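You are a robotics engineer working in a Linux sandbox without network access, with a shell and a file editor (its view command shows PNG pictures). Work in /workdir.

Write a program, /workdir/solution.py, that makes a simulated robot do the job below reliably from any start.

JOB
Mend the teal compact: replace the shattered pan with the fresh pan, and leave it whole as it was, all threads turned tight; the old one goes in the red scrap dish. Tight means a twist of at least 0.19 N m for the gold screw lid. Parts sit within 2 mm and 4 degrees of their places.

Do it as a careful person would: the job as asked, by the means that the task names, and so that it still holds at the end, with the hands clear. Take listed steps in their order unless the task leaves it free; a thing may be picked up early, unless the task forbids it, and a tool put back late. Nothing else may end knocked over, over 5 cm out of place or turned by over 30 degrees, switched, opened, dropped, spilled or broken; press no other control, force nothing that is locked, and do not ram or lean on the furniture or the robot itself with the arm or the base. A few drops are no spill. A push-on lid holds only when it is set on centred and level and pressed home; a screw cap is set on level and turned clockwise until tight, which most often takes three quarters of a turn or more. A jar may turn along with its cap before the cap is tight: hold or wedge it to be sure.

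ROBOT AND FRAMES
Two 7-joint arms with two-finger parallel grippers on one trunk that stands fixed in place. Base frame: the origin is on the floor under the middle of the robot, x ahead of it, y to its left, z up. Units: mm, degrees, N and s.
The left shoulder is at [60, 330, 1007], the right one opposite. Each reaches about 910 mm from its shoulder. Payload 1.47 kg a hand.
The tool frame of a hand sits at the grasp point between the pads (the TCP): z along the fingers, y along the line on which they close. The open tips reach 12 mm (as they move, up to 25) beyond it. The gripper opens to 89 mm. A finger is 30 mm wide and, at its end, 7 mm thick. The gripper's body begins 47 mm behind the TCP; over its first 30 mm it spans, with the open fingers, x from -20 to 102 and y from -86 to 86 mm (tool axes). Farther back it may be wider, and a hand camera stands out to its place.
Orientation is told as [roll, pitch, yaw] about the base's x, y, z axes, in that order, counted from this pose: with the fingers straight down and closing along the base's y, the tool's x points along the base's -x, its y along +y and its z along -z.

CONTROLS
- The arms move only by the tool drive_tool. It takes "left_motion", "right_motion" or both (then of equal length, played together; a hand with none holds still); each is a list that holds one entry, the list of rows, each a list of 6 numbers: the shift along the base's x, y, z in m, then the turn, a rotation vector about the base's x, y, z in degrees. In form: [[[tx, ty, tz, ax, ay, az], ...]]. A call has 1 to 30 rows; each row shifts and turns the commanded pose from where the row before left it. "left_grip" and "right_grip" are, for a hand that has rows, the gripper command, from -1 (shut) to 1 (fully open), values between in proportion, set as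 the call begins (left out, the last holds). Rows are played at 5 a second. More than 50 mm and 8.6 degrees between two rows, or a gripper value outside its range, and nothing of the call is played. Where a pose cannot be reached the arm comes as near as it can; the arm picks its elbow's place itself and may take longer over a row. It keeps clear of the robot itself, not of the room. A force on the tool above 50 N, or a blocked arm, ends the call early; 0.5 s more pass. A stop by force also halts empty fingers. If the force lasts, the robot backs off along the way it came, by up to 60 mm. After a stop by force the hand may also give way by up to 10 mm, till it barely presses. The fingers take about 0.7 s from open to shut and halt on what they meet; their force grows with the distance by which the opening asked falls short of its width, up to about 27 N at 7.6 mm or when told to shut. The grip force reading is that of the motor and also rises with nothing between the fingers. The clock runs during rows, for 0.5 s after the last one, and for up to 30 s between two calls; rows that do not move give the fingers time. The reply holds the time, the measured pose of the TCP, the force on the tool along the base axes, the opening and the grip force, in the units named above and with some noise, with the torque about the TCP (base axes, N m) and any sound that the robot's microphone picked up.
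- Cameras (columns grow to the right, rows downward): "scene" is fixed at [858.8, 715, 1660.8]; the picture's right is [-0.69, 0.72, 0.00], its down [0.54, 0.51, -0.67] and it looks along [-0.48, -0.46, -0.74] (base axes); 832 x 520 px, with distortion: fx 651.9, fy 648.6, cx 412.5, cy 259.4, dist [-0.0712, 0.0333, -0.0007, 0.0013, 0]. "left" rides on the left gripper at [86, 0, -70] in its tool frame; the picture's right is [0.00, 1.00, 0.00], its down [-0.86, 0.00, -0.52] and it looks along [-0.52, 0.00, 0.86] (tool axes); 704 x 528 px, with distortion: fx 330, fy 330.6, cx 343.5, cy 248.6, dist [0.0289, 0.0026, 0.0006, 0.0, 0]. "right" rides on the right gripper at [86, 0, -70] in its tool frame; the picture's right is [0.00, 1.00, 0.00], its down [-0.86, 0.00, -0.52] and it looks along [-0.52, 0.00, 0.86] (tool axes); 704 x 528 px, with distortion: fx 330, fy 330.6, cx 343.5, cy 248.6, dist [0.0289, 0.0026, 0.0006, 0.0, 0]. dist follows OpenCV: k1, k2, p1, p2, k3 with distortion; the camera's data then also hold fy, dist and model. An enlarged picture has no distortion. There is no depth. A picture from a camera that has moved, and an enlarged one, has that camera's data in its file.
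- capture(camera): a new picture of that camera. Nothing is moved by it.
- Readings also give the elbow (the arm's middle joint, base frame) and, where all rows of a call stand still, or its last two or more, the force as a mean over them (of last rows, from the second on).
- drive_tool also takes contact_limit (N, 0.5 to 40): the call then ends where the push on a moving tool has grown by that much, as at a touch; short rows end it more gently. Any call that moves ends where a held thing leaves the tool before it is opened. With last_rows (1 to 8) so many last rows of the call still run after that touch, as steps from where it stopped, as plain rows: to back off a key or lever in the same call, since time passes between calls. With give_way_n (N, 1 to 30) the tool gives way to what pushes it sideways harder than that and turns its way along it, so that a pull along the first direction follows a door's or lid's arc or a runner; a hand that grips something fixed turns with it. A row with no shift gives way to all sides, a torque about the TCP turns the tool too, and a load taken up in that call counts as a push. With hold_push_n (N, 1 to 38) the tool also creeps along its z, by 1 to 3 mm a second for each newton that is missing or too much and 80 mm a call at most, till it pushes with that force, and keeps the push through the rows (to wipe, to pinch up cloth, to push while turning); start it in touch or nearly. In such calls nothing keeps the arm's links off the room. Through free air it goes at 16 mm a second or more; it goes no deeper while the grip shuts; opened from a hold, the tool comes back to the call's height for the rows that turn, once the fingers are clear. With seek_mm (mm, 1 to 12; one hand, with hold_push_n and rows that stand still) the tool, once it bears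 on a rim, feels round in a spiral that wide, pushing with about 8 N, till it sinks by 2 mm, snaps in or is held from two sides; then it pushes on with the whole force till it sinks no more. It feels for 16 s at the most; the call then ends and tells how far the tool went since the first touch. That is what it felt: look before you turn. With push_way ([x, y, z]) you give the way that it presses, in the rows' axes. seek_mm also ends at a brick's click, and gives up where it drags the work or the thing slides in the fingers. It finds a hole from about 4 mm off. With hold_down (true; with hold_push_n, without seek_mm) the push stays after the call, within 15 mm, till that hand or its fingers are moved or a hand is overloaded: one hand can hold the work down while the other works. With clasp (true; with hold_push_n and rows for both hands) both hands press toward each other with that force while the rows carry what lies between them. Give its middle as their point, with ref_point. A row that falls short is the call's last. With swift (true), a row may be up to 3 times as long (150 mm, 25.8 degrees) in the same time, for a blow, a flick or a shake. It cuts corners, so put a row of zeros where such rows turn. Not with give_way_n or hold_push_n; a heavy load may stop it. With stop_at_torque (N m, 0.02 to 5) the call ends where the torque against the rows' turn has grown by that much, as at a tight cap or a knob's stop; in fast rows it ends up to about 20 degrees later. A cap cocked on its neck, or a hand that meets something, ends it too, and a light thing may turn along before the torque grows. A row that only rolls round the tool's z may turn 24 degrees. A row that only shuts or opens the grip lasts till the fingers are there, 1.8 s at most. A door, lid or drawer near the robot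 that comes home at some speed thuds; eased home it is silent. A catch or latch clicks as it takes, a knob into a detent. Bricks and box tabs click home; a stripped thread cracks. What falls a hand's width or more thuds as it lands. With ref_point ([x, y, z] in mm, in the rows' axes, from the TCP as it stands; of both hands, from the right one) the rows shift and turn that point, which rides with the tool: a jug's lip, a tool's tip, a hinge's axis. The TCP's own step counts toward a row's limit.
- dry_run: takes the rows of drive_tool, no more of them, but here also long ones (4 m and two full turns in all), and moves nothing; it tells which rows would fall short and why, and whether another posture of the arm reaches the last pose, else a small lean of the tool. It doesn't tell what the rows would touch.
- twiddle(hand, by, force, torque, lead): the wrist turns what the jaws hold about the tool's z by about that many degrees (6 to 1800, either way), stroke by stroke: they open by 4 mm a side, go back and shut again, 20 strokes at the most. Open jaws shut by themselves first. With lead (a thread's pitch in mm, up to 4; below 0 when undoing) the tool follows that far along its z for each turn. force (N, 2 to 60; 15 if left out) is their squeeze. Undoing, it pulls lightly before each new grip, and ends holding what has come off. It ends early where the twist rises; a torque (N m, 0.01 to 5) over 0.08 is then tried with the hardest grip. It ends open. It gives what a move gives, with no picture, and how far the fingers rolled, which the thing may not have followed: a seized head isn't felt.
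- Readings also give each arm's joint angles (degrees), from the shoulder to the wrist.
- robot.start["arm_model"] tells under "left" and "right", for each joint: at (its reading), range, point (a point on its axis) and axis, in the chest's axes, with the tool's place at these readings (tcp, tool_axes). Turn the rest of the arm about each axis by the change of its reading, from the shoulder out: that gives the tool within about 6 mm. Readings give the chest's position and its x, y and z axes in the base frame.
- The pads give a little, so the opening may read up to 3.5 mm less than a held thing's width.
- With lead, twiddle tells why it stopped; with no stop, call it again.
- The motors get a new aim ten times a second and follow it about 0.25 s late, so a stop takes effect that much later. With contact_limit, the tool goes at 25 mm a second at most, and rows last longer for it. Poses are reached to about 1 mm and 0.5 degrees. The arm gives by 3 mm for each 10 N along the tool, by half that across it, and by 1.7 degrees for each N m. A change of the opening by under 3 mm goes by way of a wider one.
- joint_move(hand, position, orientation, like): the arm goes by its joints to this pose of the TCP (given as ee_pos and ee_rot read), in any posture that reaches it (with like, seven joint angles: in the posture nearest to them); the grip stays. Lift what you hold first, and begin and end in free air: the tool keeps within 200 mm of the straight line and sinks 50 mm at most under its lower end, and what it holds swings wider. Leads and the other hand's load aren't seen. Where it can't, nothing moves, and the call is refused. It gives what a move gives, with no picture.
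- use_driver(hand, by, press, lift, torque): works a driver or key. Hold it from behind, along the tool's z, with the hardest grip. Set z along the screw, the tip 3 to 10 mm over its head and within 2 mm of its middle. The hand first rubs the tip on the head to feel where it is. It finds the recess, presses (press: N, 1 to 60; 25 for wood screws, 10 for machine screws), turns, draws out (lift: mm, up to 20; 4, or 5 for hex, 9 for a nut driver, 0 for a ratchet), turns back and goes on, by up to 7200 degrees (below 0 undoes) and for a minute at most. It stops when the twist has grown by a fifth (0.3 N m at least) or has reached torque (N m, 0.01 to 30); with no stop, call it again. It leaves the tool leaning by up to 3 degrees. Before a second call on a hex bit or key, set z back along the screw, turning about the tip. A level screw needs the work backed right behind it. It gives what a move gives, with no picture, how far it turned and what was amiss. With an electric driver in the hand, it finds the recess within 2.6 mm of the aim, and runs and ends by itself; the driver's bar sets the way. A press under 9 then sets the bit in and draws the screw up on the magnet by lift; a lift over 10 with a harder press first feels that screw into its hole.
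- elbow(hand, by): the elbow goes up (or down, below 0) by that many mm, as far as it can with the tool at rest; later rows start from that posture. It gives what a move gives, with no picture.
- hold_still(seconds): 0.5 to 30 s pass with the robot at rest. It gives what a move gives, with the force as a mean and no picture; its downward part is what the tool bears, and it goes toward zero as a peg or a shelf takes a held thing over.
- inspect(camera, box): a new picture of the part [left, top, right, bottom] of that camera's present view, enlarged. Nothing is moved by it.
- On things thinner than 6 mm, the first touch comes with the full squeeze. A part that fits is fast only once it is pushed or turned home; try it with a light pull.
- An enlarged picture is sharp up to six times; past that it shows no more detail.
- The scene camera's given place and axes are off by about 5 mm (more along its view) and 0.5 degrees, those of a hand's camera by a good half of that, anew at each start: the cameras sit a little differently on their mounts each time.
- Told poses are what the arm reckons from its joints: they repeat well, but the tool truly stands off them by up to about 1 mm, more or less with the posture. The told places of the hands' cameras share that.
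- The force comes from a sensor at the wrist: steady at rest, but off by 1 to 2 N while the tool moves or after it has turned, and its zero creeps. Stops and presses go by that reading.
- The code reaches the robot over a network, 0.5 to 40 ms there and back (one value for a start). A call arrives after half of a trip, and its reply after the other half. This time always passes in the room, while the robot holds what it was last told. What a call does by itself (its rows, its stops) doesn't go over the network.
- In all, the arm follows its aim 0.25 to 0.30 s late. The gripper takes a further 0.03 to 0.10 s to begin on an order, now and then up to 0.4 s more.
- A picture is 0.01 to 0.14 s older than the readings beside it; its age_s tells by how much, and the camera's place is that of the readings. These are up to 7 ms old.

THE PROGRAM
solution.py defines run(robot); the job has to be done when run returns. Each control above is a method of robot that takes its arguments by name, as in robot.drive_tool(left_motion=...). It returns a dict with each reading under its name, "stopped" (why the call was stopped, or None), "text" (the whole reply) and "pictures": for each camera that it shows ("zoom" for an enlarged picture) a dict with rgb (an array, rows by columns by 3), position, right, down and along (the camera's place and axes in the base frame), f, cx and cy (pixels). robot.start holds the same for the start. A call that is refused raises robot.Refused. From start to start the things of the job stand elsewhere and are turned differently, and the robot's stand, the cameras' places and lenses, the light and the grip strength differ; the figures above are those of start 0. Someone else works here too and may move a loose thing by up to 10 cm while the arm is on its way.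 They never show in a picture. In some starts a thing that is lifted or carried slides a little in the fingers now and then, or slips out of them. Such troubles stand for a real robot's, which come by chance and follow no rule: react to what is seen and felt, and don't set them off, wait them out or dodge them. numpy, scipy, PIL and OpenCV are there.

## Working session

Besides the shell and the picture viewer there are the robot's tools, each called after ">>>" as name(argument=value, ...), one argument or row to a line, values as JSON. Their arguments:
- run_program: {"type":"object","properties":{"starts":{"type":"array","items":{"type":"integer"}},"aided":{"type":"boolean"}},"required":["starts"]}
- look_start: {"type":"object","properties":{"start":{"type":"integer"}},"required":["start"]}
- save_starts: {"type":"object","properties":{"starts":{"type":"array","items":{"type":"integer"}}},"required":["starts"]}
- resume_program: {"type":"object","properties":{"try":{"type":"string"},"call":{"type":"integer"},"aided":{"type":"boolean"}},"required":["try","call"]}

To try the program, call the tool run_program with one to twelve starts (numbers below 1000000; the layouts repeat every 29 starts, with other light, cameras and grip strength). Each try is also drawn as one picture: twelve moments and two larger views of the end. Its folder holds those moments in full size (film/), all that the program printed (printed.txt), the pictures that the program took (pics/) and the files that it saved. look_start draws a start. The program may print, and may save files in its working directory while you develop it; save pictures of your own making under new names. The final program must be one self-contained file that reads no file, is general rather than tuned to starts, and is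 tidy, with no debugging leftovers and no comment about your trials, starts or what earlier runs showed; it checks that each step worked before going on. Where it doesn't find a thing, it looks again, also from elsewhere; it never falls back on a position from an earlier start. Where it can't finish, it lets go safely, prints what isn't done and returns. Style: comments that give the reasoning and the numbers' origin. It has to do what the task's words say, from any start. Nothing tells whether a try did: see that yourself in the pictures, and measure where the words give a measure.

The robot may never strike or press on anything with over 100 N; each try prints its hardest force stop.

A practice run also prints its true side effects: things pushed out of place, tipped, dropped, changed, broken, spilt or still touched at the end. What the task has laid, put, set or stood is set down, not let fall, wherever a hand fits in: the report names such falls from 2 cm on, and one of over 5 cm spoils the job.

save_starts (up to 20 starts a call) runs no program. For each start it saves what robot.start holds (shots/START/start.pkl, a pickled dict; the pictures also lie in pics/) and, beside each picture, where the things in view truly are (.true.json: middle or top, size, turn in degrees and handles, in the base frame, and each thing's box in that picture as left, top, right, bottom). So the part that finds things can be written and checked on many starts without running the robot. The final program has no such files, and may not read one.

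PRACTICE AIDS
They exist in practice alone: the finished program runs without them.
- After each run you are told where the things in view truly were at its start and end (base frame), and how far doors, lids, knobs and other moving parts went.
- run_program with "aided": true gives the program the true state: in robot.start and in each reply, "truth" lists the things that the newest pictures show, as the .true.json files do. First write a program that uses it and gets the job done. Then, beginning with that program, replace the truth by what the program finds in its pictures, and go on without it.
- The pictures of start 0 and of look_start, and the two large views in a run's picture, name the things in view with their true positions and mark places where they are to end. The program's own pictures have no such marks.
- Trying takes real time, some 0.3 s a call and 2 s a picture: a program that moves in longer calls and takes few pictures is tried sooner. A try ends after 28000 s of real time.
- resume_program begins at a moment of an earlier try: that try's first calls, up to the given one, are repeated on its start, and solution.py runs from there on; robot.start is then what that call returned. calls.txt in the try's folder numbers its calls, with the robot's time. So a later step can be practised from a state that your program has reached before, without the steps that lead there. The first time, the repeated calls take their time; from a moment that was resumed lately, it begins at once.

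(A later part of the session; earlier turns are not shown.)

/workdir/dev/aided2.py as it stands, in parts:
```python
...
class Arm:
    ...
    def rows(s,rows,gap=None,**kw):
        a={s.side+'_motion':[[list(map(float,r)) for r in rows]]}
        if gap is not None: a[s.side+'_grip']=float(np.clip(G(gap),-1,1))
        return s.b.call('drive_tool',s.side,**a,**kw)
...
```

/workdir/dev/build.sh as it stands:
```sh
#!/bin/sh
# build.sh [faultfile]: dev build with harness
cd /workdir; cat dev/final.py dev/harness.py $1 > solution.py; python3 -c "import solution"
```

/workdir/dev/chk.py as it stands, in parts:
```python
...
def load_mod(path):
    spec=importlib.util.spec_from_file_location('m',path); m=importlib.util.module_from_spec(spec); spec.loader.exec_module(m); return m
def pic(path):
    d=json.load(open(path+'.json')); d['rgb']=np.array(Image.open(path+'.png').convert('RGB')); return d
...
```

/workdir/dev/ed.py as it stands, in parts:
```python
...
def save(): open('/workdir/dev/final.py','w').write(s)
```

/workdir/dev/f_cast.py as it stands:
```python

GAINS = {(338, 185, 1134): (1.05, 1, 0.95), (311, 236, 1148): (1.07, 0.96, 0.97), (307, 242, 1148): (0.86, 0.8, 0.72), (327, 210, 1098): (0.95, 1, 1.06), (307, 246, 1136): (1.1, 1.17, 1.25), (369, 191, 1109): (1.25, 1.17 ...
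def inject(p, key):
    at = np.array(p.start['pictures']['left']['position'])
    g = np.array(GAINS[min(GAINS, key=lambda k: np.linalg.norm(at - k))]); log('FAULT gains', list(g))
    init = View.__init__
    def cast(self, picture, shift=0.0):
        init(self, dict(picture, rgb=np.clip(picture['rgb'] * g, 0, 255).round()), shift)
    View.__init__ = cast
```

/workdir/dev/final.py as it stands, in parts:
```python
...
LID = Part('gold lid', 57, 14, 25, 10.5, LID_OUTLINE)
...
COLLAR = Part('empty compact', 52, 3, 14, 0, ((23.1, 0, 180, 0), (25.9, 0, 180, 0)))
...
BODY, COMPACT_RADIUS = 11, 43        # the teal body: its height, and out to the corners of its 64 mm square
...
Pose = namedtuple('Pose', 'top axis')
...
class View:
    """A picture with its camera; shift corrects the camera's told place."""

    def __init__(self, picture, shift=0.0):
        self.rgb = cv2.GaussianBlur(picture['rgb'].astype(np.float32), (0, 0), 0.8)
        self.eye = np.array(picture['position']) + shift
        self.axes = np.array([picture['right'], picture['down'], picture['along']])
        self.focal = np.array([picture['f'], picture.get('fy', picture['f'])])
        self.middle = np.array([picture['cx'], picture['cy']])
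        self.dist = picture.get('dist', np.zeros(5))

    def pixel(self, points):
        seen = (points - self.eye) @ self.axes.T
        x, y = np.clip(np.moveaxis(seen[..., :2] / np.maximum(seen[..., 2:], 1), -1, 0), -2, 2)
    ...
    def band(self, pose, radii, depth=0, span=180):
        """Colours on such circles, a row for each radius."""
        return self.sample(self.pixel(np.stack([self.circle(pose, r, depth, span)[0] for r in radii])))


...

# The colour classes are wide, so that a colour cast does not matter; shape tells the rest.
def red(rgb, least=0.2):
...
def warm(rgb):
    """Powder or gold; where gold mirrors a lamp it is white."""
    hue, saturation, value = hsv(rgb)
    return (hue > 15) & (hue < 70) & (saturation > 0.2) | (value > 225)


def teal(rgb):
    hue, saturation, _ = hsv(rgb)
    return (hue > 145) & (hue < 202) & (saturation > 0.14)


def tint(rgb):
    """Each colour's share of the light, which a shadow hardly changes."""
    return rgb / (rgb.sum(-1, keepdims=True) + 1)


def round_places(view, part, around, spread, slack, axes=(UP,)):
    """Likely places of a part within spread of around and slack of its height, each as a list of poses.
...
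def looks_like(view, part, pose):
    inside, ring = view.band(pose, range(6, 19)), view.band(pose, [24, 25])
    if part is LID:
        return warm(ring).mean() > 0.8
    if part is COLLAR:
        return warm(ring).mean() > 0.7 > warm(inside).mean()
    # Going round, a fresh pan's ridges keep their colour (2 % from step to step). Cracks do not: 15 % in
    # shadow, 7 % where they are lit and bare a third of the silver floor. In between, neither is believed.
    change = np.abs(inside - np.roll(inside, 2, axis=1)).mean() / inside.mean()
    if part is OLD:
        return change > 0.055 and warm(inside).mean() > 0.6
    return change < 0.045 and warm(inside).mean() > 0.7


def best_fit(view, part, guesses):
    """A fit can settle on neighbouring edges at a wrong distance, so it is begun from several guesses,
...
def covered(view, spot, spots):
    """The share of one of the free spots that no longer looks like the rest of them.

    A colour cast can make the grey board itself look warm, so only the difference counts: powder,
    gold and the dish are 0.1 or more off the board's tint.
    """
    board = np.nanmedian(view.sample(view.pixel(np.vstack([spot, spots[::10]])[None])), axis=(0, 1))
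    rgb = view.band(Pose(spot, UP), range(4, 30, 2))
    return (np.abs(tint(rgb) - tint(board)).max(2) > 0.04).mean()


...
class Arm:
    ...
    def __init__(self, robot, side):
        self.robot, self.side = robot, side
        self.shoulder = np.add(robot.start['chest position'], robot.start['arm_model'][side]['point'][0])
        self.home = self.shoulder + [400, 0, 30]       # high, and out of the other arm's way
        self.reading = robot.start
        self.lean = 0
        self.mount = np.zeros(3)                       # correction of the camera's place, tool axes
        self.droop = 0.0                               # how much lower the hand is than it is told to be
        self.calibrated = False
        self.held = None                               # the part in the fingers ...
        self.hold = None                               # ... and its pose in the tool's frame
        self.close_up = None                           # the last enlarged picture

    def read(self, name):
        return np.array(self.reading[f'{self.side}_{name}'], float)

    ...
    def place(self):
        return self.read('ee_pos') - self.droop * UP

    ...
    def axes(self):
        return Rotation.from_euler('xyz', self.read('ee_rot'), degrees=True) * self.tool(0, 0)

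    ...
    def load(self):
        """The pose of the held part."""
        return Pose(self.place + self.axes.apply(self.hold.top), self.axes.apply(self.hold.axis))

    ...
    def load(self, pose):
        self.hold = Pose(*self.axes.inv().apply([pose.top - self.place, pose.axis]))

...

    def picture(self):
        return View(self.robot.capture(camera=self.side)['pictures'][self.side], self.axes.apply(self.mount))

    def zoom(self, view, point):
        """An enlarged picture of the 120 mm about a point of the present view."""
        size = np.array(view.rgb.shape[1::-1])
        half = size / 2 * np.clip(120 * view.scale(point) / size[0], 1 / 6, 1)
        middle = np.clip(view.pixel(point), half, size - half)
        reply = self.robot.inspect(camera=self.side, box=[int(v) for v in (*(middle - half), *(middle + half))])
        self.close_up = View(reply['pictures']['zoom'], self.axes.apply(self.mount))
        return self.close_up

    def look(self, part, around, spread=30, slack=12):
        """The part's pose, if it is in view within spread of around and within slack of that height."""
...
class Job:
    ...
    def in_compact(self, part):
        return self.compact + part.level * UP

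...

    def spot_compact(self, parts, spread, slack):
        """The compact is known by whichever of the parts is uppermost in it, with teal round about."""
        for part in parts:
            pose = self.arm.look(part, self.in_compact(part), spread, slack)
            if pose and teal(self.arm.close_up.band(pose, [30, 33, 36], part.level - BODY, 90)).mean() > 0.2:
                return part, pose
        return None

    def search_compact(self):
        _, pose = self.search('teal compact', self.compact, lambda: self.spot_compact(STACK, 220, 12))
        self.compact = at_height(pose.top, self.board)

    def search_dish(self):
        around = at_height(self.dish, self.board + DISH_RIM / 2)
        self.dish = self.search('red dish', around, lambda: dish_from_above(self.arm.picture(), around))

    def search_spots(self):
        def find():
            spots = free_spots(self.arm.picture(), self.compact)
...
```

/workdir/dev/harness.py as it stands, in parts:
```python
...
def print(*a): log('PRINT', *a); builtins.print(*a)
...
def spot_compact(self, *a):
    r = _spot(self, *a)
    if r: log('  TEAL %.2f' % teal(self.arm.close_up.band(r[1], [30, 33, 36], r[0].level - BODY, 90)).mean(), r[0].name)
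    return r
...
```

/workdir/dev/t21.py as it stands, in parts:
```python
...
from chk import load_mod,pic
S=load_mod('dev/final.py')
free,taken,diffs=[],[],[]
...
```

```bash
cd /workdir; python3 - <<'E'
from PIL import Image
import numpy as np
items=[('057_start2007/pics/007_zoom',(1.04,1.07,0.92)),('057_start2007/pics/010_zoom',(1.04,1.07,0.92)),('057_start202/pics/018_zoom',(0.74,0.82,0.84)),
('057_start202/pics/014_zoom',(0.74,0.82,0.84)),('057_start331876/pics/033_zoom',(1.1,1.17,1.25)),('057_start331876/pics/107_zoom',(1.1,1.17,1.25))]
W=Image.new('RGB',(440*3,330*2))
for i,(f,g) in enumerate(items):
    a=np.clip(np.array(Image.open('runs/'+f+'.png').convert('RGB'))*np.array(g),0,255).astype(np.uint8)
    W.paste(Image.fromarray(a).resize((440,330)),(440*(i%3),330*(i//3)))
W.save('dev/mcast.png')
E
grep -n "LOOK" runs/057_start331876/log.txt | cut -c1-140 | sed -n 7,26p
```

```text
30:  LOOK l gold lid [679.2  99.3 792.5] tilt 0.3 err [ 1.2 -0.7 -0.5] q [0.83] mount [-0.9  3.2  1.7]
47:  LOOK l gold lid [591.6 121.2 807.2] tilt 0.5 err [ 1.6 -0.8  0.2] q [0.89] mount [-0.9  3.2  1.7]
56:  LOOK l gold lid [590.7 123.3 781.7] tilt 0.2 err [ 0.7 -0.7 -0.3] q [0.89] mount [-0.9  3.2  1.7]
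59:  LOOK l shattered pan [680.2  99.2 788.6] tilt 0.4 err [ 1.2  0.2 -0.4] q [0.78] mount [-0.9  3.2  1.7]
67:  LOOK l shattered pan [669.4 -23.3 803.9] tilt 0.7 err [ 1.4  0.7 -1.1] q [0.74] mount [-0.9  3.2  1.7]
75:  LOOK l shattered pan [668.4 -24.4 781.2] tilt 0.3 err [ 1.4 -0.4 -0.8] q [0.77] mount [-0.9  3.2  1.7]
78:  LOOK l shattered pan [667.9 -24.4 781.4] tilt 0.2 err [ 0.9 -0.4 -0.6] q [0.81] mount [-0.9  3.2  1.7]
86:  LOOK l shattered pan [669.8 -25.2 802.9] tilt 0.9 err [-0.2 -0.2 -1.1] q [0.75] mount [-0.9  3.2  1.7]
94:  LOOK l shattered pan [671.6 -26.  781.3] tilt 0.2 err [ 0.6  0.  -0.7] q [0.85] mount [-0.9  3.2  1.7]
96:  LOOK l fresh pan [680.  214.3 784.1] tilt 0.4 err [ 1.  -0.7 -0.9] q [0.74] mount [-0.9  3.2  1.7]
104:  LOOK l empty compact [680.7  98.6 781.5] tilt 0.4 err [ 0.7 -0.4 -0.5] q [0.76] mount [-0.9  3.2  1.7]
107:  LOOK l fresh pan [680.4  98.5 804. ] tilt 1.8 err [ 0.4  0.5 -1. ] q [0.7] mount [-0.9  3.2  1.7]
115:  LOOK l fresh pan [680.   99.4 788.4] tilt 0.3 err [ 1.  -0.6 -0.6] q [0.81] mount [-0.9  3.2  1.7]
117:  LOOK l gold lid [590.8 123.6 781.4] tilt 0.2 err [ 0.8 -0.4 -0.6] q [0.87] mount [-0.9  3.2  1.7]
124:  LOOK l fresh pan [680.4  98.9 788.9] tilt 0.9 err [ 1.4 -1.1 -0.1] q [0.81] mount [-0.9  3.2  1.7]
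127:  LOOK l gold lid [682.7  96.2 808.3] tilt 0.6 err [ 1.7 -0.8  0.3] q [0.85] mount [-0.9  3.2  1.7]
157:  LOOK l gold lid [680.8  98.4 793.1] tilt 0.3 err [ 0.8 -0.6  0.1] q [0.83] mount [-0.9  3.2  1.7]
159:  LOOK l shattered pan [673.  -26.1 780.9] tilt 1.5 err [ 2.  -0.1 -1.1] q [0.95] mount [-0.9  3.2  1.7]
```

View /workdir/dev/mcast.png

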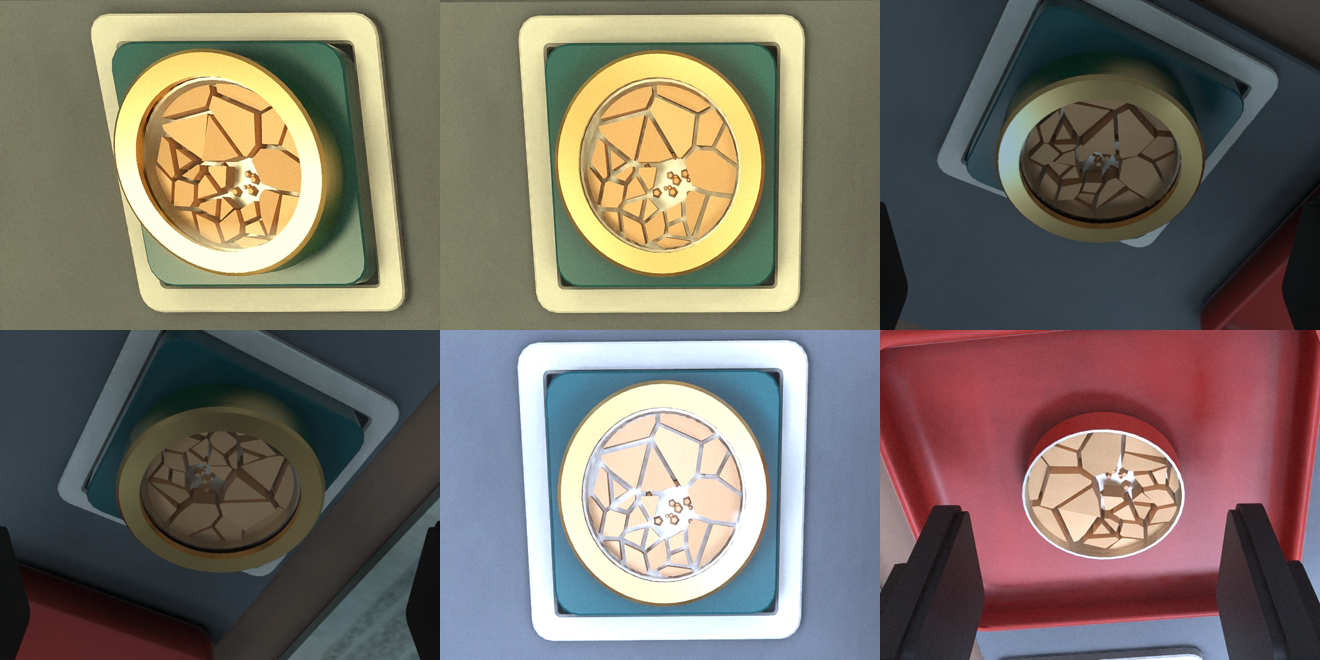

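```bash
cd /workdir; python3 - <<'E'
s=open('dev/final.py').read()
def rep(a,b):
    global s
    assert s.count(a)==1,(s.count(a),a)
    s=s.replace(a,b)
rep('''    """A picture with its camera; shift corrects the camera's told place."""

    def __init__(self, picture, shift=0.0):
        self.rgb = cv2.GaussianBlur(picture['rgb'].astype(np.float32), (0, 0), 0.8)
''','''    """A picture with its camera; shift corrects the camera's told place, and gains its colour cast."""

    def __init__(self, picture, shift=0.0, gains=1.0):
        self.rgb = cv2.GaussianBlur((picture['rgb'] * gains).astype(np.float32), (0, 0), 0.8)
''')
rep('''# The colour classes are wide, so that a colour cast does not matter; shape tells the rest.''',
    '''# The colour classes are wide, since a camera's colour cast is not known at first; shape tells the rest.''')
rep('''    if part is LID:
        return warm(ring).mean() > 0.8
    if part is COLLAR:
        return warm(ring).mean() > 0.7 > warm(inside).mean()
''','''    # Glare can bleach a third of a gold ring.
    if part is LID:
        return warm(ring).mean() > 0.5
    if part is COLLAR:
        return warm(ring).mean() > 0.5 > warm(inside).mean()
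''')
rep('''        self.droop = 0.0   ''','''        self.gains = np.ones(3)                        # red, green and blue, to undo its colour cast
        self.droop = 0.0   ''')
rep('''    def picture(self):
        return View(self.robot.capture(camera=self.side)['pictures'][self.side], self.axes.apply(self.mount))
''','''    def view_of(self, picture):
        return View(picture, self.axes.apply(self.mount), self.gains)

    def picture(self):
        return self.view_of(self.robot.capture(camera=self.side)['pictures'][self.side])
''')
rep('''View(reply['pictures']['zoom'], self.axes.apply(self.mount))''','''self.view_of(reply['pictures']['zoom'])''')
a=s.index('    def spot_compact('); b=s.index('    def search_compact(')
s=s[:a]+'''    def spot_compact(self, parts, spread, slack):
        """The compact is known by whichever of the parts is uppermost in it, with teal round about.

        Just beyond it, board, frame and fingers are all neutral, which shows the camera's colour cast.
        """
        arm = self.arm
        for part in parts:
            pose = arm.look(part, self.in_compact(part), spread, slack)
            if pose is None:
                continue
            cast = np.nanmedian(tint(arm.close_up.band(pose, range(46, 60, 2), part.level)), axis=(0, 1))
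            body = arm.close_up.band(pose, [30, 33, 36], part.level - BODY, 90)
            if teal(body / cast).mean() > 0.2:
                arm.gains = arm.gains / cast / min(arm.gains / cast)
                return part, pose
        return None

'''+s[b:]
rep('''    A colour cast can make the grey board itself look warm, so only the difference counts: powder,
    gold and the dish are 0.1 or more off the board's tint.
''','''    Over bare board the tint varies by 0.01; powder, gold and the dish are 0.1 or more off it.
''')
open('dev/final.py','w').write(s)
E
cp dev/final.py dev/final_v10.py
cat > dev/t22.py <<'E'
# cast estimate and teal share on stored pictures, for every kind of round part that is found in them
import sys, glob, json, pickle, random, numpy as np, collections
sys.path.insert(0,'dev')
from chk import load_mod, pic
from multiprocessing import Pool
import cv2; cv2.setNumThreads(1)
S=load_mod('dev/final.py'); rows=pickle.load(open('dev/casts.pkl','rb'))
def one(f):
    d,n=f.rsplit('/',1); n=int(n[:3]); st=d.split('start')[1].split('/')[0]
    w=[g for k in (1,2,3) for g in glob.glob(f'{d}/{n-k:03d}_*.json') if 'zoom' not in g]
    if not w: return []
    side=w[0].split('_')[-1][:-5]
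    if (st,side) not in rows: return []
    V,Z=S.View(pic(w[0][:-5])),S.View(pic(f)); h,ww=Z.rgb.shape[:2]
    ray=np.array([(ww/2-Z.middle[0])/Z.focal[0],(h/2-Z.middle[1])/Z.focal[1],1])@Z.axes
    out=[]
    for part in S.STACK:
        c=Z.eye+ray*(768+part.level-Z.eye[2])/ray[2]
        pl=S.round_places(V,part,c,25,12)
        if not pl: continue
        sh,pose=S.best_fit(Z,part,pl[0])
        if sh>0.52 and S.looks_like(Z,part,pose):
            cast=np.nanmedian(S.tint(Z.band(pose,range(46,60,2),part.level)),axis=(0,1))
            t=S.teal(Z.band(pose,[30,33,36],part.level-S.BODY,90)/cast).mean()
            true=rows[st,side]/rows[st,side].sum()
            out.append(dict(f=f,part=part.name,share=sh,top=pose.top,high=Z.eye[2]>1000,teal=t,err=(cast/cast.sum()/true),ring=S.warm(Z.band(pose,[24,25])).mean()))
    return out
fs=[f[:-5] for f in sorted(glob.glob('runs/0[345]*/pics/*_zoom.json'))]; random.seed(2); random.shuffle(fs)
with Pool(2) as p: R=[r for o in p.map(one,fs[:520],chunksize=5) for r in o]
pickle.dump(R,open('dev/t22.pkl','wb')); print(len(R))
E
OMP_NUM_THREADS=1 OPENBLAS_NUM_THREADS=1 timeout 570 python3 dev/t22.py
```

```text
508
```

```bash
cd /workdir; python3 - <<'E'
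import pickle,numpy as np,collections
R=pickle.load(open('dev/t22.pkl','rb'))
C=np.array([[628,50],[628,0],[678,0],[628,-50],[678,-50],[678,100]])
G=collections.defaultdict(list)
for r in R:
    at=np.linalg.norm(C-r['top'][:2],axis=1).min()<7 and r['top'][2]<798
    G[r['part'],'above' if r['high'] else 'close','in compact' if at else 'elsewhere'].append(r)
for k in sorted(G):
    Q=G[k]; t=np.array([r['teal'] for r in Q]); e=np.array([r['err'][0]/r['err'][2] for r in Q])
    print(k,len(Q),'teal',np.round(np.percentile(t,[0,10,50,90,100]),2),'r/b err',np.round(np.percentile(e,[0,50,100]),2),'ring min %.2f'%min(r['ring'] for r in Q))
P=collections.defaultdict(list)
for r in R: P[r['f']].append((r['part'],round(float(r['share']),2),round(float(r['ring']),2)))
print(collections.Counter(tuple(p[0] for p in v) for v in P.values()))
print([(f,v) for f,v in P.items() if any(p[0] in('gold lid','empty compact') and p[2]<0.8 for p in v)])
E
```

```text
('empty compact', 'close', 'elsewhere') 11 teal [0.   0.   0.   0.17 0.79] r/b err [1.   1.01 1.16] ring min 0.52
('empty compact', 'close', 'in compact') 77 teal [0.57 0.69 0.74 0.79 0.8 ] r/b err [0.99 1.   1.02] ring min 0.67
('fresh pan', 'above', 'elsewhere') 15 teal [0. 0. 0. 0. 0.] r/b err [0.99 1.   1.01] ring min 0.00
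('fresh pan', 'above', 'in compact') 2 teal [0.61 0.61 0.62 0.63 0.63] r/b err [0.99 1.   1.01] ring min 0.91
('fresh pan', 'close', 'elsewhere') 38 teal [0.   0.   0.   0.52 0.63] r/b err [1.   1.01 1.16] ring min 0.00
('fresh pan', 'close', 'in compact') 42 teal [0.48 0.63 0.72 0.8  0.89] r/b err [1.   1.01 1.11] ring min 0.11
('gold lid', 'above', 'elsewhere') 4 teal [0.   0.   0.   0.43 0.62] r/b err [1. 1. 1.] ring min 0.67
('gold lid', 'above', 'in compact') 35 teal [0.47 0.5  0.66 0.69 0.73] r/b err [0.98 1.   1.01] ring min 0.82
('gold lid', 'close', 'elsewhere') 62 teal [0.   0.   0.   0.58 0.65] r/b err [1.   1.11 1.52] ring min 0.56
('gold lid', 'close', 'in compact') 90 teal [0.5  0.6  0.71 0.77 0.81] r/b err [0.99 1.01 1.1 ] ring min 0.73
('shattered pan', 'above', 'elsewhere') 32 teal [0.   0.   0.   0.02 0.55] r/b err [1.01 2.56 2.65] ring min 0.00
('shattered pan', 'above', 'in compact') 33 teal [0.38 0.38 0.4  0.64 0.71] r/b err [0.99 1.   1.01] ring min 0.64
('shattered pan', 'close', 'elsewhere') 49 teal [0.   0.   0.   0.24 0.29] r/b err [1.01 2.15 2.71] ring min 0.00
('shattered pan', 'close', 'in compact') 18 teal [0.46 0.63 0.76 0.79 0.82] r/b err [1.   1.01 1.37] ring min 0.28
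Counter({('gold lid',): 146, ('shattered pan',): 100, ('fresh pan',): 94, ('empty compact',): 78, ('gold lid', 'shattered pan'): 32, ('gold lid', 'empty compact'): 10, ('gold lid', 'fresh pan'): 3})
[('runs/055_start759034/pics/059_zoom', [('gold lid', 0.87, 1.0), ('empty compact', 0.53, 0.54)]), ('runs/057_start610009/pics/080_zoom', [('gold lid', 0.86, 1.0), ('empty compact', 0.54, 0.54)]), ('runs/036_start33/pics/129_zoom', [('empty compact', 0.88, 0.67)]), ('runs/056_start378431/pics/111_zoom', [('empty compact', 0.87, 0.76)]), ('runs/037_start47213/pics/066_zoom', [('gold lid', 0.86, 1.0), ('empty compact', 0.53, 0.54)]), ('runs/057_start202/pics/064_zoom', [('gold lid', 0.86, 0.77)]), ('runs/036_start29/pics/190_zoom', [('gold lid', 0.89, 0.56)]), ('runs/057_start715482/pics/059_zoom', [('gold lid', 0.84, 1.0), ('empty compact', 0.55, 0.52)]), ('runs/043_start505/pics/219_zoom', [('gold lid', 0.66, 0.67)]), ('runs/036_start30/pics/060_zoom', [('gold lid', 0.85, 1.0), ('empty compact', 0.54, 0.54)]), ('runs/038_start47213/pics/269_zoom', [('gold lid', 0.87, 0.73)]), ('runs/056_start378431/pics/060_zoom', [('gold lid', 0.84, 1.0), ('empty compact', 0.54, 0.54)]), ('runs/032_start2007/pics/063_zoom', [('gold lid', 0.87, 1.0), ('empty compact', 0.58, 0.53)]), ('runs/038_start47213/pics/066_zoom', [('gold lid', 0.86, 1.0), ('empty compact', 0.54, 0.54)]), ('runs/037_start456123/pics/073_zoom', [('gold lid', 0.87, 1.0), ('empty compact', 0.55, 0.54)]), ('runs/036_start33/pics/236_zoom', [('gold lid', 0.89, 0.56)])]
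```

```bash
cd /workdir; python3 - <<'E'
import pickle,numpy as np,collections
R=pickle.load(open('dev/t22.pkl','rb'))
C=np.array([[628,50],[628,0],[678,0],[628,-50],[678,-50],[678,100]])
for r in sorted(R,key=lambda r:r['part']):
    at=np.linalg.norm(C-r['top'][:2],axis=1).min()<7
    e=r['err'][0]/r['err'][2]
    if (not at and r['teal']>0.05 and r['top'][2]<798) or (at and e>1.05 and r['teal']>0.2): print(r['part'],at,r['f'][5:],np.round(r['top']),'teal %.2f err %.2f share %.2f'%(r['teal'],e,r['share']))
E
```

```text
empty compact False 055_start804429/pics/121_zoom [627.  -7. 774.] teal 0.79 err 1.00 share 0.91
empty compact False 037_start58320/pics/195_zoom [663. -50. 772.] teal 0.17 err 1.00 share 0.64
fresh pan False 036_start29/pics/154_zoom [678. 113. 793.] teal 0.63 err 1.00 share 0.88
fresh pan True 032_start2001/pics/122_zoom [677. 102. 804.] teal 0.51 err 1.15 share 0.73
fresh pan True 037_start567890/pics/121_zoom [674. 101. 801.] teal 0.46 err 1.12 share 0.73
fresh pan True 041_start2011/pics/206_zoom [631.  -3. 803.] teal 0.53 err 1.09 share 0.59
fresh pan True 056_start152871/pics/121_zoom [677. 101. 799.] teal 0.54 err 1.16 share 0.68
fresh pan True 042_start2007/pics/120_zoom [678.  98. 799.] teal 0.46 err 1.11 share 0.78
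fresh pan True 044_start610009/pics/143_zoom [628.  44. 806.] teal 0.47 err 1.15 share 0.64
fresh pan True 057_start214788/pics/121_zoom [627. -53. 803.] teal 0.51 err 1.10 share 0.74
fresh pan True 037_start71777/pics/118_zoom [633. -49. 806.] teal 0.47 err 1.12 share 0.74
fresh pan True 035_start28/pics/138_zoom [680.   4. 796.] teal 0.48 err 1.11 share 0.63
fresh pan True 044_start610010/pics/141_zoom [626.  -1. 803.] teal 0.47 err 1.14 share 0.63
fresh pan True 036_start33/pics/184_zoom [629.   2. 800.] teal 0.46 err 1.14 share 0.67
fresh pan True 041_start2010/pics/222_zoom [631.  50. 799.] teal 0.53 err 1.11 share 0.65
gold lid True 044_start610011/pics/205_zoom [677.   0. 793.] teal 0.76 err 1.06 share 0.86
gold lid True 032_start2009/pics/033_zoom [632. -47. 786.] teal 0.73 err 1.06 share 0.81
gold lid False 036_start34/pics/063_zoom [666. -14. 797.] teal 0.21 err 1.12 share 0.86
gold lid True 055_start804429/pics/181_zoom [631.  -6. 805.] teal 0.34 err 1.46 share 0.85
gold lid True 037_start230981/pics/034_zoom [679.   2. 789.] teal 0.74 err 1.06 share 0.85
gold lid True 037_start84562/pics/034_zoom [630.  -2. 794.] teal 0.71 err 1.05 share 0.83
gold lid True 037_start345672/pics/034_zoom [677.   4. 794.] teal 0.79 err 1.06 share 0.88
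gold lid True 056_start183962/pics/169_zoom [624.  51. 809.] teal 0.37 err 1.45 share 0.89
gold lid False 041_start2010/pics/018_zoom [628.  58. 788.] teal 0.65 err 1.01 share 0.90
gold lid True 032_start2008/pics/011_zoom [678. -53. 789.] teal 0.80 err 1.09 share 0.79
gold lid True 040_start47213/pics/186_zoom [683. -53. 803.] teal 0.49 err 1.23 share 0.83
gold lid True 041_start2010/pics/010_zoom [628.  43. 788.] teal 0.81 err 1.10 share 0.84
gold lid True 044_start610005/pics/054_zoom [630.  48. 805.] teal 0.52 err 1.12 share 0.82
gold lid True 043_start505/pics/090_zoom [676. 102. 810.] teal 0.35 err 1.41 share 0.90
gold lid True 036_start32/pics/055_zoom [625.  48. 807.] teal 0.58 err 1.12 share 0.88
gold lid True 037_start345672/pics/189_zoom [677.   1. 807.] teal 0.39 err 1.46 share 0.88
gold lid True 033_start2007/pics/058_zoom [681.  98. 803.] teal 0.47 err 1.27 share 0.88
gold lid True 039_start47213/pics/061_zoom [679. -54. 803.] teal 0.61 err 1.18 share 0.86
gold lid True 037_start230981/pics/165_zoom [677.   0. 807.] teal 0.38 err 1.49 share 0.89
gold lid True 057_start214788/pics/058_zoom [628. -50. 807.] teal 0.55 err 1.17 share 0.82
gold lid True 055_start862745/pics/053_zoom [629.   2. 806.] teal 0.55 err 1.11 share 0.80
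gold lid True 042_start2010/pics/054_zoom [631.  44. 804.] teal 0.53 err 1.12 share 0.86
gold lid True 037_start58320/pics/034_zoom [677. -50. 793.] teal 0.74 err 1.07 share 0.84
gold lid True 035_start28/pics/034_zoom [676.  -1. 791.] teal 0.76 err 1.07 share 0.84
gold lid True 038_start47213/pics/233_zoom [681. -53. 802.] teal 0.59 err 1.21 share 0.83
gold lid True 037_start66041/pics/055_zoom [628. -50. 804.] teal 0.59 err 1.11 share 0.84
gold lid True 044_start610004/pics/033_zoom [630. -45. 789.] teal 0.73 err 1.07 share 0.87
gold lid True 037_start84562/pics/163_zoom [629.   1. 808.] teal 0.42 err 1.46 share 0.88
gold lid True 044_start610011/pics/055_zoom [676.   2. 805.] teal 0.58 err 1.13 share 0.87
gold lid True 032_start2007/pics/150_zoom [680.  96. 803.] teal 0.39 err 1.45 share 0.88
gold lid True 030_start808/pics/055_zoom [678.   1. 805.] teal 0.59 err 1.12 share 0.86
shattered pan False 032_start2010/pics/007_zoom [623.  55. 781.] teal 0.55 err 1.01 share 0.53
shattered pan False 055_start715482/pics/213_zoom [598. -52. 780.] teal 0.14 err 2.60 share 0.86
shattered pan True 041_start2011/pics/062_zoom [627.   5. 786.] teal 0.54 err 1.37 share 0.54
shattered pan False 055_start988207/pics/089_zoom [616. -69. 797.] teal 0.13 err 2.16 share 0.77
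shattered pan True 036_start34/pics/071_zoom [677.  -0. 787.] teal 0.46 err 1.06 share 0.73
shattered pan False 036_start31/pics/152_zoom [619. -88. 785.] teal 0.20 err 1.02 share 0.88
shattered pan False 041_start303/pics/111_zoom [ 665. -155.  775.] teal 0.29 err 2.65 share 0.81
shattered pan False 041_start2010/pics/105_zoom [597. -14. 782.] teal 0.23 err 1.10 share 0.88
```

```bash
cd /workdir; python3 - <<'E'
s=open('dev/final.py').read()
def rep(a,b):
    global s
    assert s.count(a)==1,(s.count(a),a)
    s=s.replace(a,b)
rep('''    # Glare can bleach a third of a gold ring.
''','''    # Glare can bleach over a third of a gold ring.
''')
rep("return warm(ring).mean() > 0.5 > warm(inside).mean()","return warm(ring).mean() > 0.6 > warm(inside).mean()")
rep('''        Just beyond it, board, frame and fingers are all neutral, which shows the camera's colour cast.
''','''        Just beyond it, board, frame and fingers are all neutral, which shows the camera's colour cast.
        A cast is taken to be a sixth at most, so that the red dish cannot pass for one.
''')
rep('''            cast = np.nanmedian(tint(arm.close_up.band(pose, range(46, 60, 2), part.level)), axis=(0, 1))
            body = arm.close_up.band(pose, [30, 33, 36], part.level - BODY, 90)
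            if teal(body / cast).mean() > 0.2:
''','''            body = arm.close_up.band(pose, [30, 33, 36], part.level - BODY, 90)
            beyond = arm.close_up.band(pose, range(46, 60, 2), part.level)
            cast = np.clip(3 * np.nanmedian(tint(beyond), axis=(0, 1)), 5 / 6, 7 / 6)
            if teal(body / cast).mean() > 0.2:
''')
open('dev/final.py','w').write(s)
f=open('dev/f_cast.py').read()
f=f.replace("def cast(self, picture, shift=0.0):","def cast(self, picture, *a):").replace(".round()), shift)",".round()), *a)")
open('dev/f_cast.py','w').write(f)
h=open('dev/harness.py').read()
h=h.replace(".mean(), r[0].name)",".mean(), r[0].name, 'gains', [round(float(g), 2) for g in self.arm.gains])")
open('dev/harness.py','w').write(h)
E
cp dev/final.py dev/final_v10.py; python3 - <<'E'
import sys,numpy as np
sys.path.insert(0,'/workdir/dev')
from chk import load_mod,pic
S=load_mod('/workdir/dev/final.py')
import pickle
R=[r for r in pickle.load(open('/workdir/dev/t22.pkl','rb')) if r['part']=='shattered pan' and r['err'][0]/r['err'][2]>1.8]
t=[]
for r in R:
    Z=S.View(pic('/workdir/'+r['f'])); pose=S.Pose(r['top'],S.UP)
    cast=np.clip(3*np.nanmedian(S.tint(Z.band(pose,range(46,60,2),21)),axis=(0,1)),5/6,7/6)
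    t.append(S.teal(Z.band(pose,[30,33,36],10,90)/cast).mean())
print(len(t),'pans in the dish: teal share at most',max(t),cast.dtype)
E
sh dev/build.sh dev/f_cast.py
```

```text
73 pans in the dish: teal share at most 0.011111111111111112 float32
```

>>> run_program(
  starts=[214788,1111,610009,715482,331876,309122,202,2007],
  aided=true,
)

```text
start 214788: the program ran to its end; ended at 188 s after 159 calls; force stops 0; side effects: none; picture: runs/058_start214788/film.png
truly, at the start (base frame, mm): fresh pan middle [628.0, 65.0, 780.0], turned -90.0 degrees; gold screw lid middle [628.0, -50.0, 786.0], turned -90.0 degrees; shattered pan middle [628.0, -50.0, 784.0], turned -90.0 degrees; scrap dish top [616.0, -175.0, 772.0], turned -90.0 degrees; red scrap dish middle [616.0, -175.0, 776.0], turned -90.0 degrees; small work board middle [588.0, -50.0, 767.0], turned -90.0 degrees; teal compact middle [628.0, -50.0, 775.0], turned -90.0 degrees
truly, at the end (base frame, mm): fresh pan middle [628.0, -50.0, 784.0], turned -92.0 degrees; gold screw lid middle [628.0, -50.0, 786.0], turned 125.0 degrees; shattered pan middle [618.0, -174.0, 777.0], turned -89.0 degrees; scrap dish top [616.0, -175.0, 772.0], turned -90.0 degrees; red scrap dish middle [616.0, -175.0, 776.0], turned -90.0 degrees; small work board middle [588.0, -50.0, 767.0], turned -90.0 degrees; teal compact middle [628.0, -50.0, 775.0], turned -91.0 degrees
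truly, parts that move: palette lid turns from 0 (shut) to 180 (open) degrees: 180 at the start, 180 to 180 on the way, 180 at the end
The compact is mended; its lid was tightened with 0.28 N m.

start 1111: the program ran to its end; ended at 215 s after 181 calls; force stops 0; side effects: none; picture: runs/058_start1111/film.png
truly, at the start (base frame, mm): fresh pan middle [628.0, 165.0, 780.0], turned -90.0 degrees; gold screw lid middle [628.0, 50.0, 786.0], turned -90.0 degrees; shattered pan middle [628.0, 50.0, 784.0], turned -90.0 degrees; scrap dish top [616.0, -75.0, 772.0], turned -90.0 degrees; red scrap dish middle [616.0, -75.0, 776.0], turned -90.0 degrees; small work board middle [588.0, 50.0, 767.0], turned -90.0 degrees; teal compact middle [628.0, 50.0, 775.0], turned -90.0 degrees
truly, at the end (base frame, mm): fresh pan middle [628.0, 50.0, 784.0], turned -92.0 degrees; gold screw lid middle [629.0, 50.0, 786.0], turned 119.0 degrees; shattered pan middle [617.0, -73.0, 777.0], turned -89.0 degrees; scrap dish top [617.0, -75.0, 772.0], turned -90.0 degrees; red scrap dish middle [617.0, -75.0, 776.0], turned -90.0 degrees; small work board middle [589.0, 50.0, 767.0], turned -90.0 degrees; teal compact middle [629.0, 50.0, 775.0], turned -91.0 degrees
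truly, parts that move: palette lid turns from 0 (shut) to 180 (open) degrees: 180 at the start, 180 to 180 on the way, 180 at the end
The compact is mended; its lid was tightened with 0.30 N m.

start 610009: the program ran to its end; ended at 229 s after 185 calls; force stops 0; side effects: none; picture: runs/058_start610009/film.png
truly, at the start (base frame, mm): fresh pan middle [628.0, 165.0, 780.0], turned -90.0 degrees; gold screw lid middle [628.0, 50.0, 786.0], turned -90.0 degrees; shattered pan middle [628.0, 50.0, 784.0], turned -90.0 degrees; scrap dish top [616.0, -75.0, 772.0], turned -90.0 degrees; red scrap dish middle [616.0, -75.0, 776.0], turned -90.0 degrees; small work board middle [588.0, 50.0, 767.0], turned -90.0 degrees; teal compact middle [628.0, 50.0, 775.0], turned -90.0 degrees
truly, at the end (base frame, mm): fresh pan middle [628.0, 49.0, 784.0], turned -91.0 degrees; gold screw lid middle [629.0, 50.0, 786.0], turned 94.0 degrees; shattered pan middle [618.0, -74.0, 777.0], turned -90.0 degrees; scrap dish top [616.0, -75.0, 772.0], turned -90.0 degrees; red scrap dish middle [616.0, -75.0, 776.0], turned -90.0 degrees; small work board middle [589.0, 50.0, 767.0], turned -90.0 degrees; teal compact middle [629.0, 50.0, 775.0], turned -91.0 degrees
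truly, parts that move: palette lid turns from 0 (shut) to 180 (open) degrees: 180 at the start, 180 to 180 on the way, 180 at the end
The compact is mended; its lid was tightened with 0.29 N m.

start 715482: the program ran to its end; ended at 238 s after 191 calls; force stops 0; side effects: none; picture: runs/058_start715482/film.png
truly, at the start (base frame, mm): fresh pan middle [628.0, 165.0, 780.0], turned -90.0 degrees; gold screw lid middle [628.0, 50.0, 786.0], turned -90.0 degrees; shattered pan middle [628.0, 50.0, 784.0], turned -90.0 degrees; scrap dish top [616.0, -75.0, 772.0], turned -90.0 degrees; red scrap dish middle [616.0, -75.0, 776.0], turned -90.0 degrees; small work board middle [588.0, 50.0, 767.0], turned -90.0 degrees; teal compact middle [628.0, 50.0, 775.0], turned -90.0 degrees
truly, at the end (base frame, mm): fresh pan middle [629.0, 50.0, 784.0], turned -90.0 degrees; gold screw lid middle [628.0, 50.0, 786.0], turned 80.0 degrees; shattered pan middle [617.0, -77.0, 777.0], turned -90.0 degrees; scrap dish top [616.0, -75.0, 772.0], turned -90.0 degrees; red scrap dish middle [616.0, -75.0, 776.0], turned -90.0 degrees; small work board middle [588.0, 50.0, 767.0], turned -90.0 degrees; teal compact middle [628.0, 50.0, 775.0], turned -91.0 degrees
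truly, parts that move: palette lid turns from 0 (shut) to 180 (open) degrees: 180 at the start, 180 to 180 on the way, 180 at the end
The compact is mended; its lid was tightened with 0.28 N m.

start 331876: the program ran to its end; ended at 245 s after 210 calls; force stops 0; side effects: none; picture: runs/058_start331876/film.png
truly, at the start (base frame, mm): fresh pan middle [678.0, 215.0, 780.0], turned -90.0 degrees; gold screw lid middle [678.0, 100.0, 786.0], turned -90.0 degrees; shattered pan middle [678.0, 100.0, 784.0], turned -90.0 degrees; scrap dish top [666.0, -25.0, 772.0], turned -90.0 degrees; small work board middle [638.0, 100.0, 767.0], turned -90.0 degrees; teal compact middle [678.0, 100.0, 775.0], turned -90.0 degrees; red scrap dish middle [666.0, -25.0, 776.0], turned -90.0 degrees
truly, at the end (base frame, mm): fresh pan middle [680.0, 99.0, 784.0], turned -93.0 degrees; gold screw lid middle [679.0, 99.0, 786.0], turned 118.0 degrees; shattered pan middle [667.0, -24.0, 777.0], turned -89.0 degrees; scrap dish top [667.0, -26.0, 772.0], turned -90.0 degrees; small work board middle [639.0, 99.0, 767.0], turned -90.0 degrees; teal compact middle [679.0, 99.0, 775.0], turned -91.0 degrees
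truly, parts that move: palette lid turns from 0 (shut) to 180 (open) degrees: 180 at the start, 180 to 180 on the way, 180 at the end
While trying to set the fresh pan into the compact: the fingers did not close on the fresh pan (opening 51 mm).
The compact is mended; its lid was tightened with 0.28 N m.

start 309122: the program ran to its end; ended at 223 s after 182 calls; force stops 0; side effects: none; picture: runs/058_start309122/film.png
truly, at the start (base frame, mm): fresh pan middle [678.0, 115.0, 780.0], turned -90.0 degrees; gold screw lid middle [678.0, 0.0, 786.0], turned -90.0 degrees; shattered pan middle [678.0, 0.0, 784.0], turned -90.0 degrees; scrap dish top [666.0, -125.0, 772.0], turned -90.0 degrees; red scrap dish middle [666.0, -125.0, 776.0], turned -90.0 degrees; small work board middle [638.0, 0.0, 767.0], turned -90.0 degrees; teal compact middle [678.0, 0.0, 775.0], turned -90.0 degrees
truly, at the end (base frame, mm): fresh pan middle [678.0, -1.0, 784.0], turned -91.0 degrees; gold screw lid middle [678.0, 0.0, 786.0], turned 113.0 degrees; shattered pan middle [668.0, -127.0, 777.0], turned -89.0 degrees; scrap dish top [666.0, -125.0, 772.0], turned -90.0 degrees; red scrap dish middle [666.0, -125.0, 776.0], turned -90.0 degrees
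truly, parts that move: palette lid turns from 0 (shut) to 180 (open) degrees: 180 at the start, 180 to 180 on the way, 180 at the end
The compact is mended; its lid was tightened with 0.32 N m.

start 202: the program ran to its end; ended at 241 s after 196 calls; force stops 0; side effects: none; picture: runs/058_start202/film.png
truly, at the start (base frame, mm): fresh pan middle [678.0, 115.0, 780.0], turned -90.0 degrees; gold screw lid middle [678.0, 0.0, 786.0], turned -90.0 degrees; shattered pan middle [678.0, 0.0, 784.0], turned -90.0 degrees; scrap dish top [666.0, -125.0, 772.0], turned -90.0 degrees; red scrap dish middle [666.0, -125.0, 776.0], turned -90.0 degrees; small work board middle [638.0, 0.0, 767.0], turned -90.0 degrees; teal compact middle [678.0, 0.0, 775.0], turned -90.0 degrees
truly, at the end (base frame, mm): fresh pan middle [678.0, 1.0, 784.0], turned -90.0 degrees; gold screw lid middle [678.0, 0.0, 786.0], turned 133.0 degrees; shattered pan middle [668.0, -125.0, 777.0], turned -90.0 degrees; scrap dish top [666.0, -125.0, 772.0], turned -90.0 degrees; red scrap dish middle [666.0, -125.0, 776.0], turned -90.0 degrees
truly, parts that move: palette lid turns from 0 (shut) to 180 (open) degrees: 180 at the start, 180 to 180 on the way, 180 at the end
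The compact is mended; its lid was tightened with 0.29 N m.

start 2007: the program ran to its end; ended at 193 s after 162 calls; force stops 0; side effects: none; picture: runs/058_start2007/film.png
truly, at the start (base frame, mm): fresh pan middle [678.0, 215.0, 780.0], turned -90.0 degrees; gold screw lid middle [678.0, 100.0, 786.0], turned -90.0 degrees; shattered pan middle [678.0, 100.0, 784.0], turned -90.0 degrees; scrap dish top [666.0, -25.0, 772.0], turned -90.0 degrees; red scrap dish middle [666.0, -25.0, 776.0], turned -90.0 degrees
truly, at the end (base frame, mm): fresh pan middle [679.0, 100.0, 784.0], turned -92.0 degrees; gold screw lid middle [679.0, 100.0, 786.0], turned 118.0 degrees; shattered pan middle [668.0, -28.0, 777.0], turned -89.0 degrees; scrap dish top [667.0, -25.0, 772.0], turned -90.0 degrees; small work board middle [639.0, 100.0, 767.0], turned -90.0 degrees; teal compact middle [679.0, 100.0, 775.0], turned -91.0 degrees
truly, parts that move: palette lid turns from 0 (shut) to 180 (open) degrees: 180 at the start, 180 to 180 on the way, 180 at the end
The compact is mended; its lid was tightened with 0.28 N m.
```

```bash
cd /workdir; cp dev/final.py solution.py; for d in runs/058_*; do echo "== $d $(grep -c LOOK $d/log.txt) looks"; grep -E "None err|PRINT|TEAL" $d/log.txt | cut -c1-150 | awk '/TEAL/{t=t" "$2; g=$(NF-2) $(NF-1) $NF; next}{print}END{print "teal" t, g}'; done
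```

```text
== runs/058_start1111 26 looks
  LOOK l gold lid None err None q [0.37, 0.38] mount [0. 0. 0.]
  LOOK l shattered pan None err None q [0.4, 0.29] mount [0. 0. 0.]
  LOOK l fresh pan None err None q [0.41, 0.27] mount [0. 0. 0.]
PRINT The compact is mended; its lid was tightened with 0.30 N m.
teal 0.64 0.78 0.52 0.61 0.61 0.75 0.73 [1.0,1.1,1.08]
== runs/058_start2007 20 looks
PRINT The compact is mended; its lid was tightened with 0.28 N m.
teal 0.09 0.43 0.72 0.65 [1.04,1.0,1.23]
== runs/058_start202 31 looks
  LOOK r gold lid None err None q [0.86] mount [0. 0. 0.]
  LOOK l gold lid None err None q [0.35, 0.44] mount [0. 0. 0.]
  LOOK l shattered pan None err None q [0.38, 0.36] mount [0. 0. 0.]
  LOOK l fresh pan None err None q [0.39, 0.27] mount [0. 0. 0.]
  LOOK l empty compact None err None q [0.93] mount [0. 0. 0.]
  LOOK l gold lid None err None q [0.35, 0.35, 0.21, 0.24] mount [0. 0. 0.]
  LOOK l shattered pan None err None q [0.24, 0.21, 0.4, 0.3] mount [0. 0. 0.]
  LOOK l fresh pan None err None q [0.23, 0.19, 0.4, 0.39] mount [0. 0. 0.]
PRINT The compact is mended; its lid was tightened with 0.29 N m.
teal 1.00 0.76 0.71 0.62 0.81 0.74 0.78 [1.17,1.05,1.0]
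== runs/058_start214788 20 looks
PRINT The compact is mended; its lid was tightened with 0.28 N m.
teal 0.40 0.70 0.51 0.74 [1.0,1.19,1.4]
== runs/058_start309122 26 looks
  LOOK l gold lid None err None q [0.35, 0.38] mount [0. 0. 0.]
  LOOK l shattered pan None err None q [0.4, 0.28] mount [0. 0. 0.]
  LOOK l fresh pan None err None q [0.38, 0.28] mount [0. 0. 0.]
PRINT The compact is mended; its lid was tightened with 0.32 N m.
teal 0.54 0.75 0.69 0.66 0.68 0.71 0.75 [1.0,1.02,1.01]
== runs/058_start331876 29 looks
  LOOK l fresh pan None err None q [0.87, 0.73, 0.21, 0.2] mount [-0.9  3.3  1.7]
PRINT While trying to set the fresh pan into the compact: the fingers did not close on the fresh pan (opening 51 mm).
PRINT The compact is mended; its lid was tightened with 0.28 N m.
teal 0.55 0.68 0.72 0.71 [1.35,1.2,1.0]
== runs/058_start610009 26 looks
  LOOK l gold lid None err None q [0.41, 0.4, 0.26, 0.36] mount [0. 0. 0.]
  LOOK l shattered pan None err None q [0.47, 0.29, 0.22, 0.22] mount [0. 0. 0.]
  LOOK l fresh pan None err None q [0.4, 0.3, 0.22, 0.21] mount [0. 0. 0.]
PRINT The compact is mended; its lid was tightened with 0.29 N m.
teal 0.06 0.72 0.52 0.59 0.27 0.74 0.73 [1.0,1.12,1.32]
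== runs/058_start715482 28 looks
  LOOK r shattered pan None err None q [0.5, 0.5, 0.51, 0.25, 0.25, 0.2] mount [ 1.7  0.9 -8.1]
  LOOK l gold lid None err None q [0.4, 0.4] mount [0. 0. 0.]
  LOOK l shattered pan None err None q [0.39, 0.28] mount [0. 0. 0.]
  LOOK l fresh pan None err None q [0.4, 0.29] mount [0. 0. 0.]
PRINT The compact is mended; its lid was tightened with 0.28 N m.
teal 0.75 0.73 0.57 0.62 0.92 0.74 0.73 [1.37,1.15,1.0]
```

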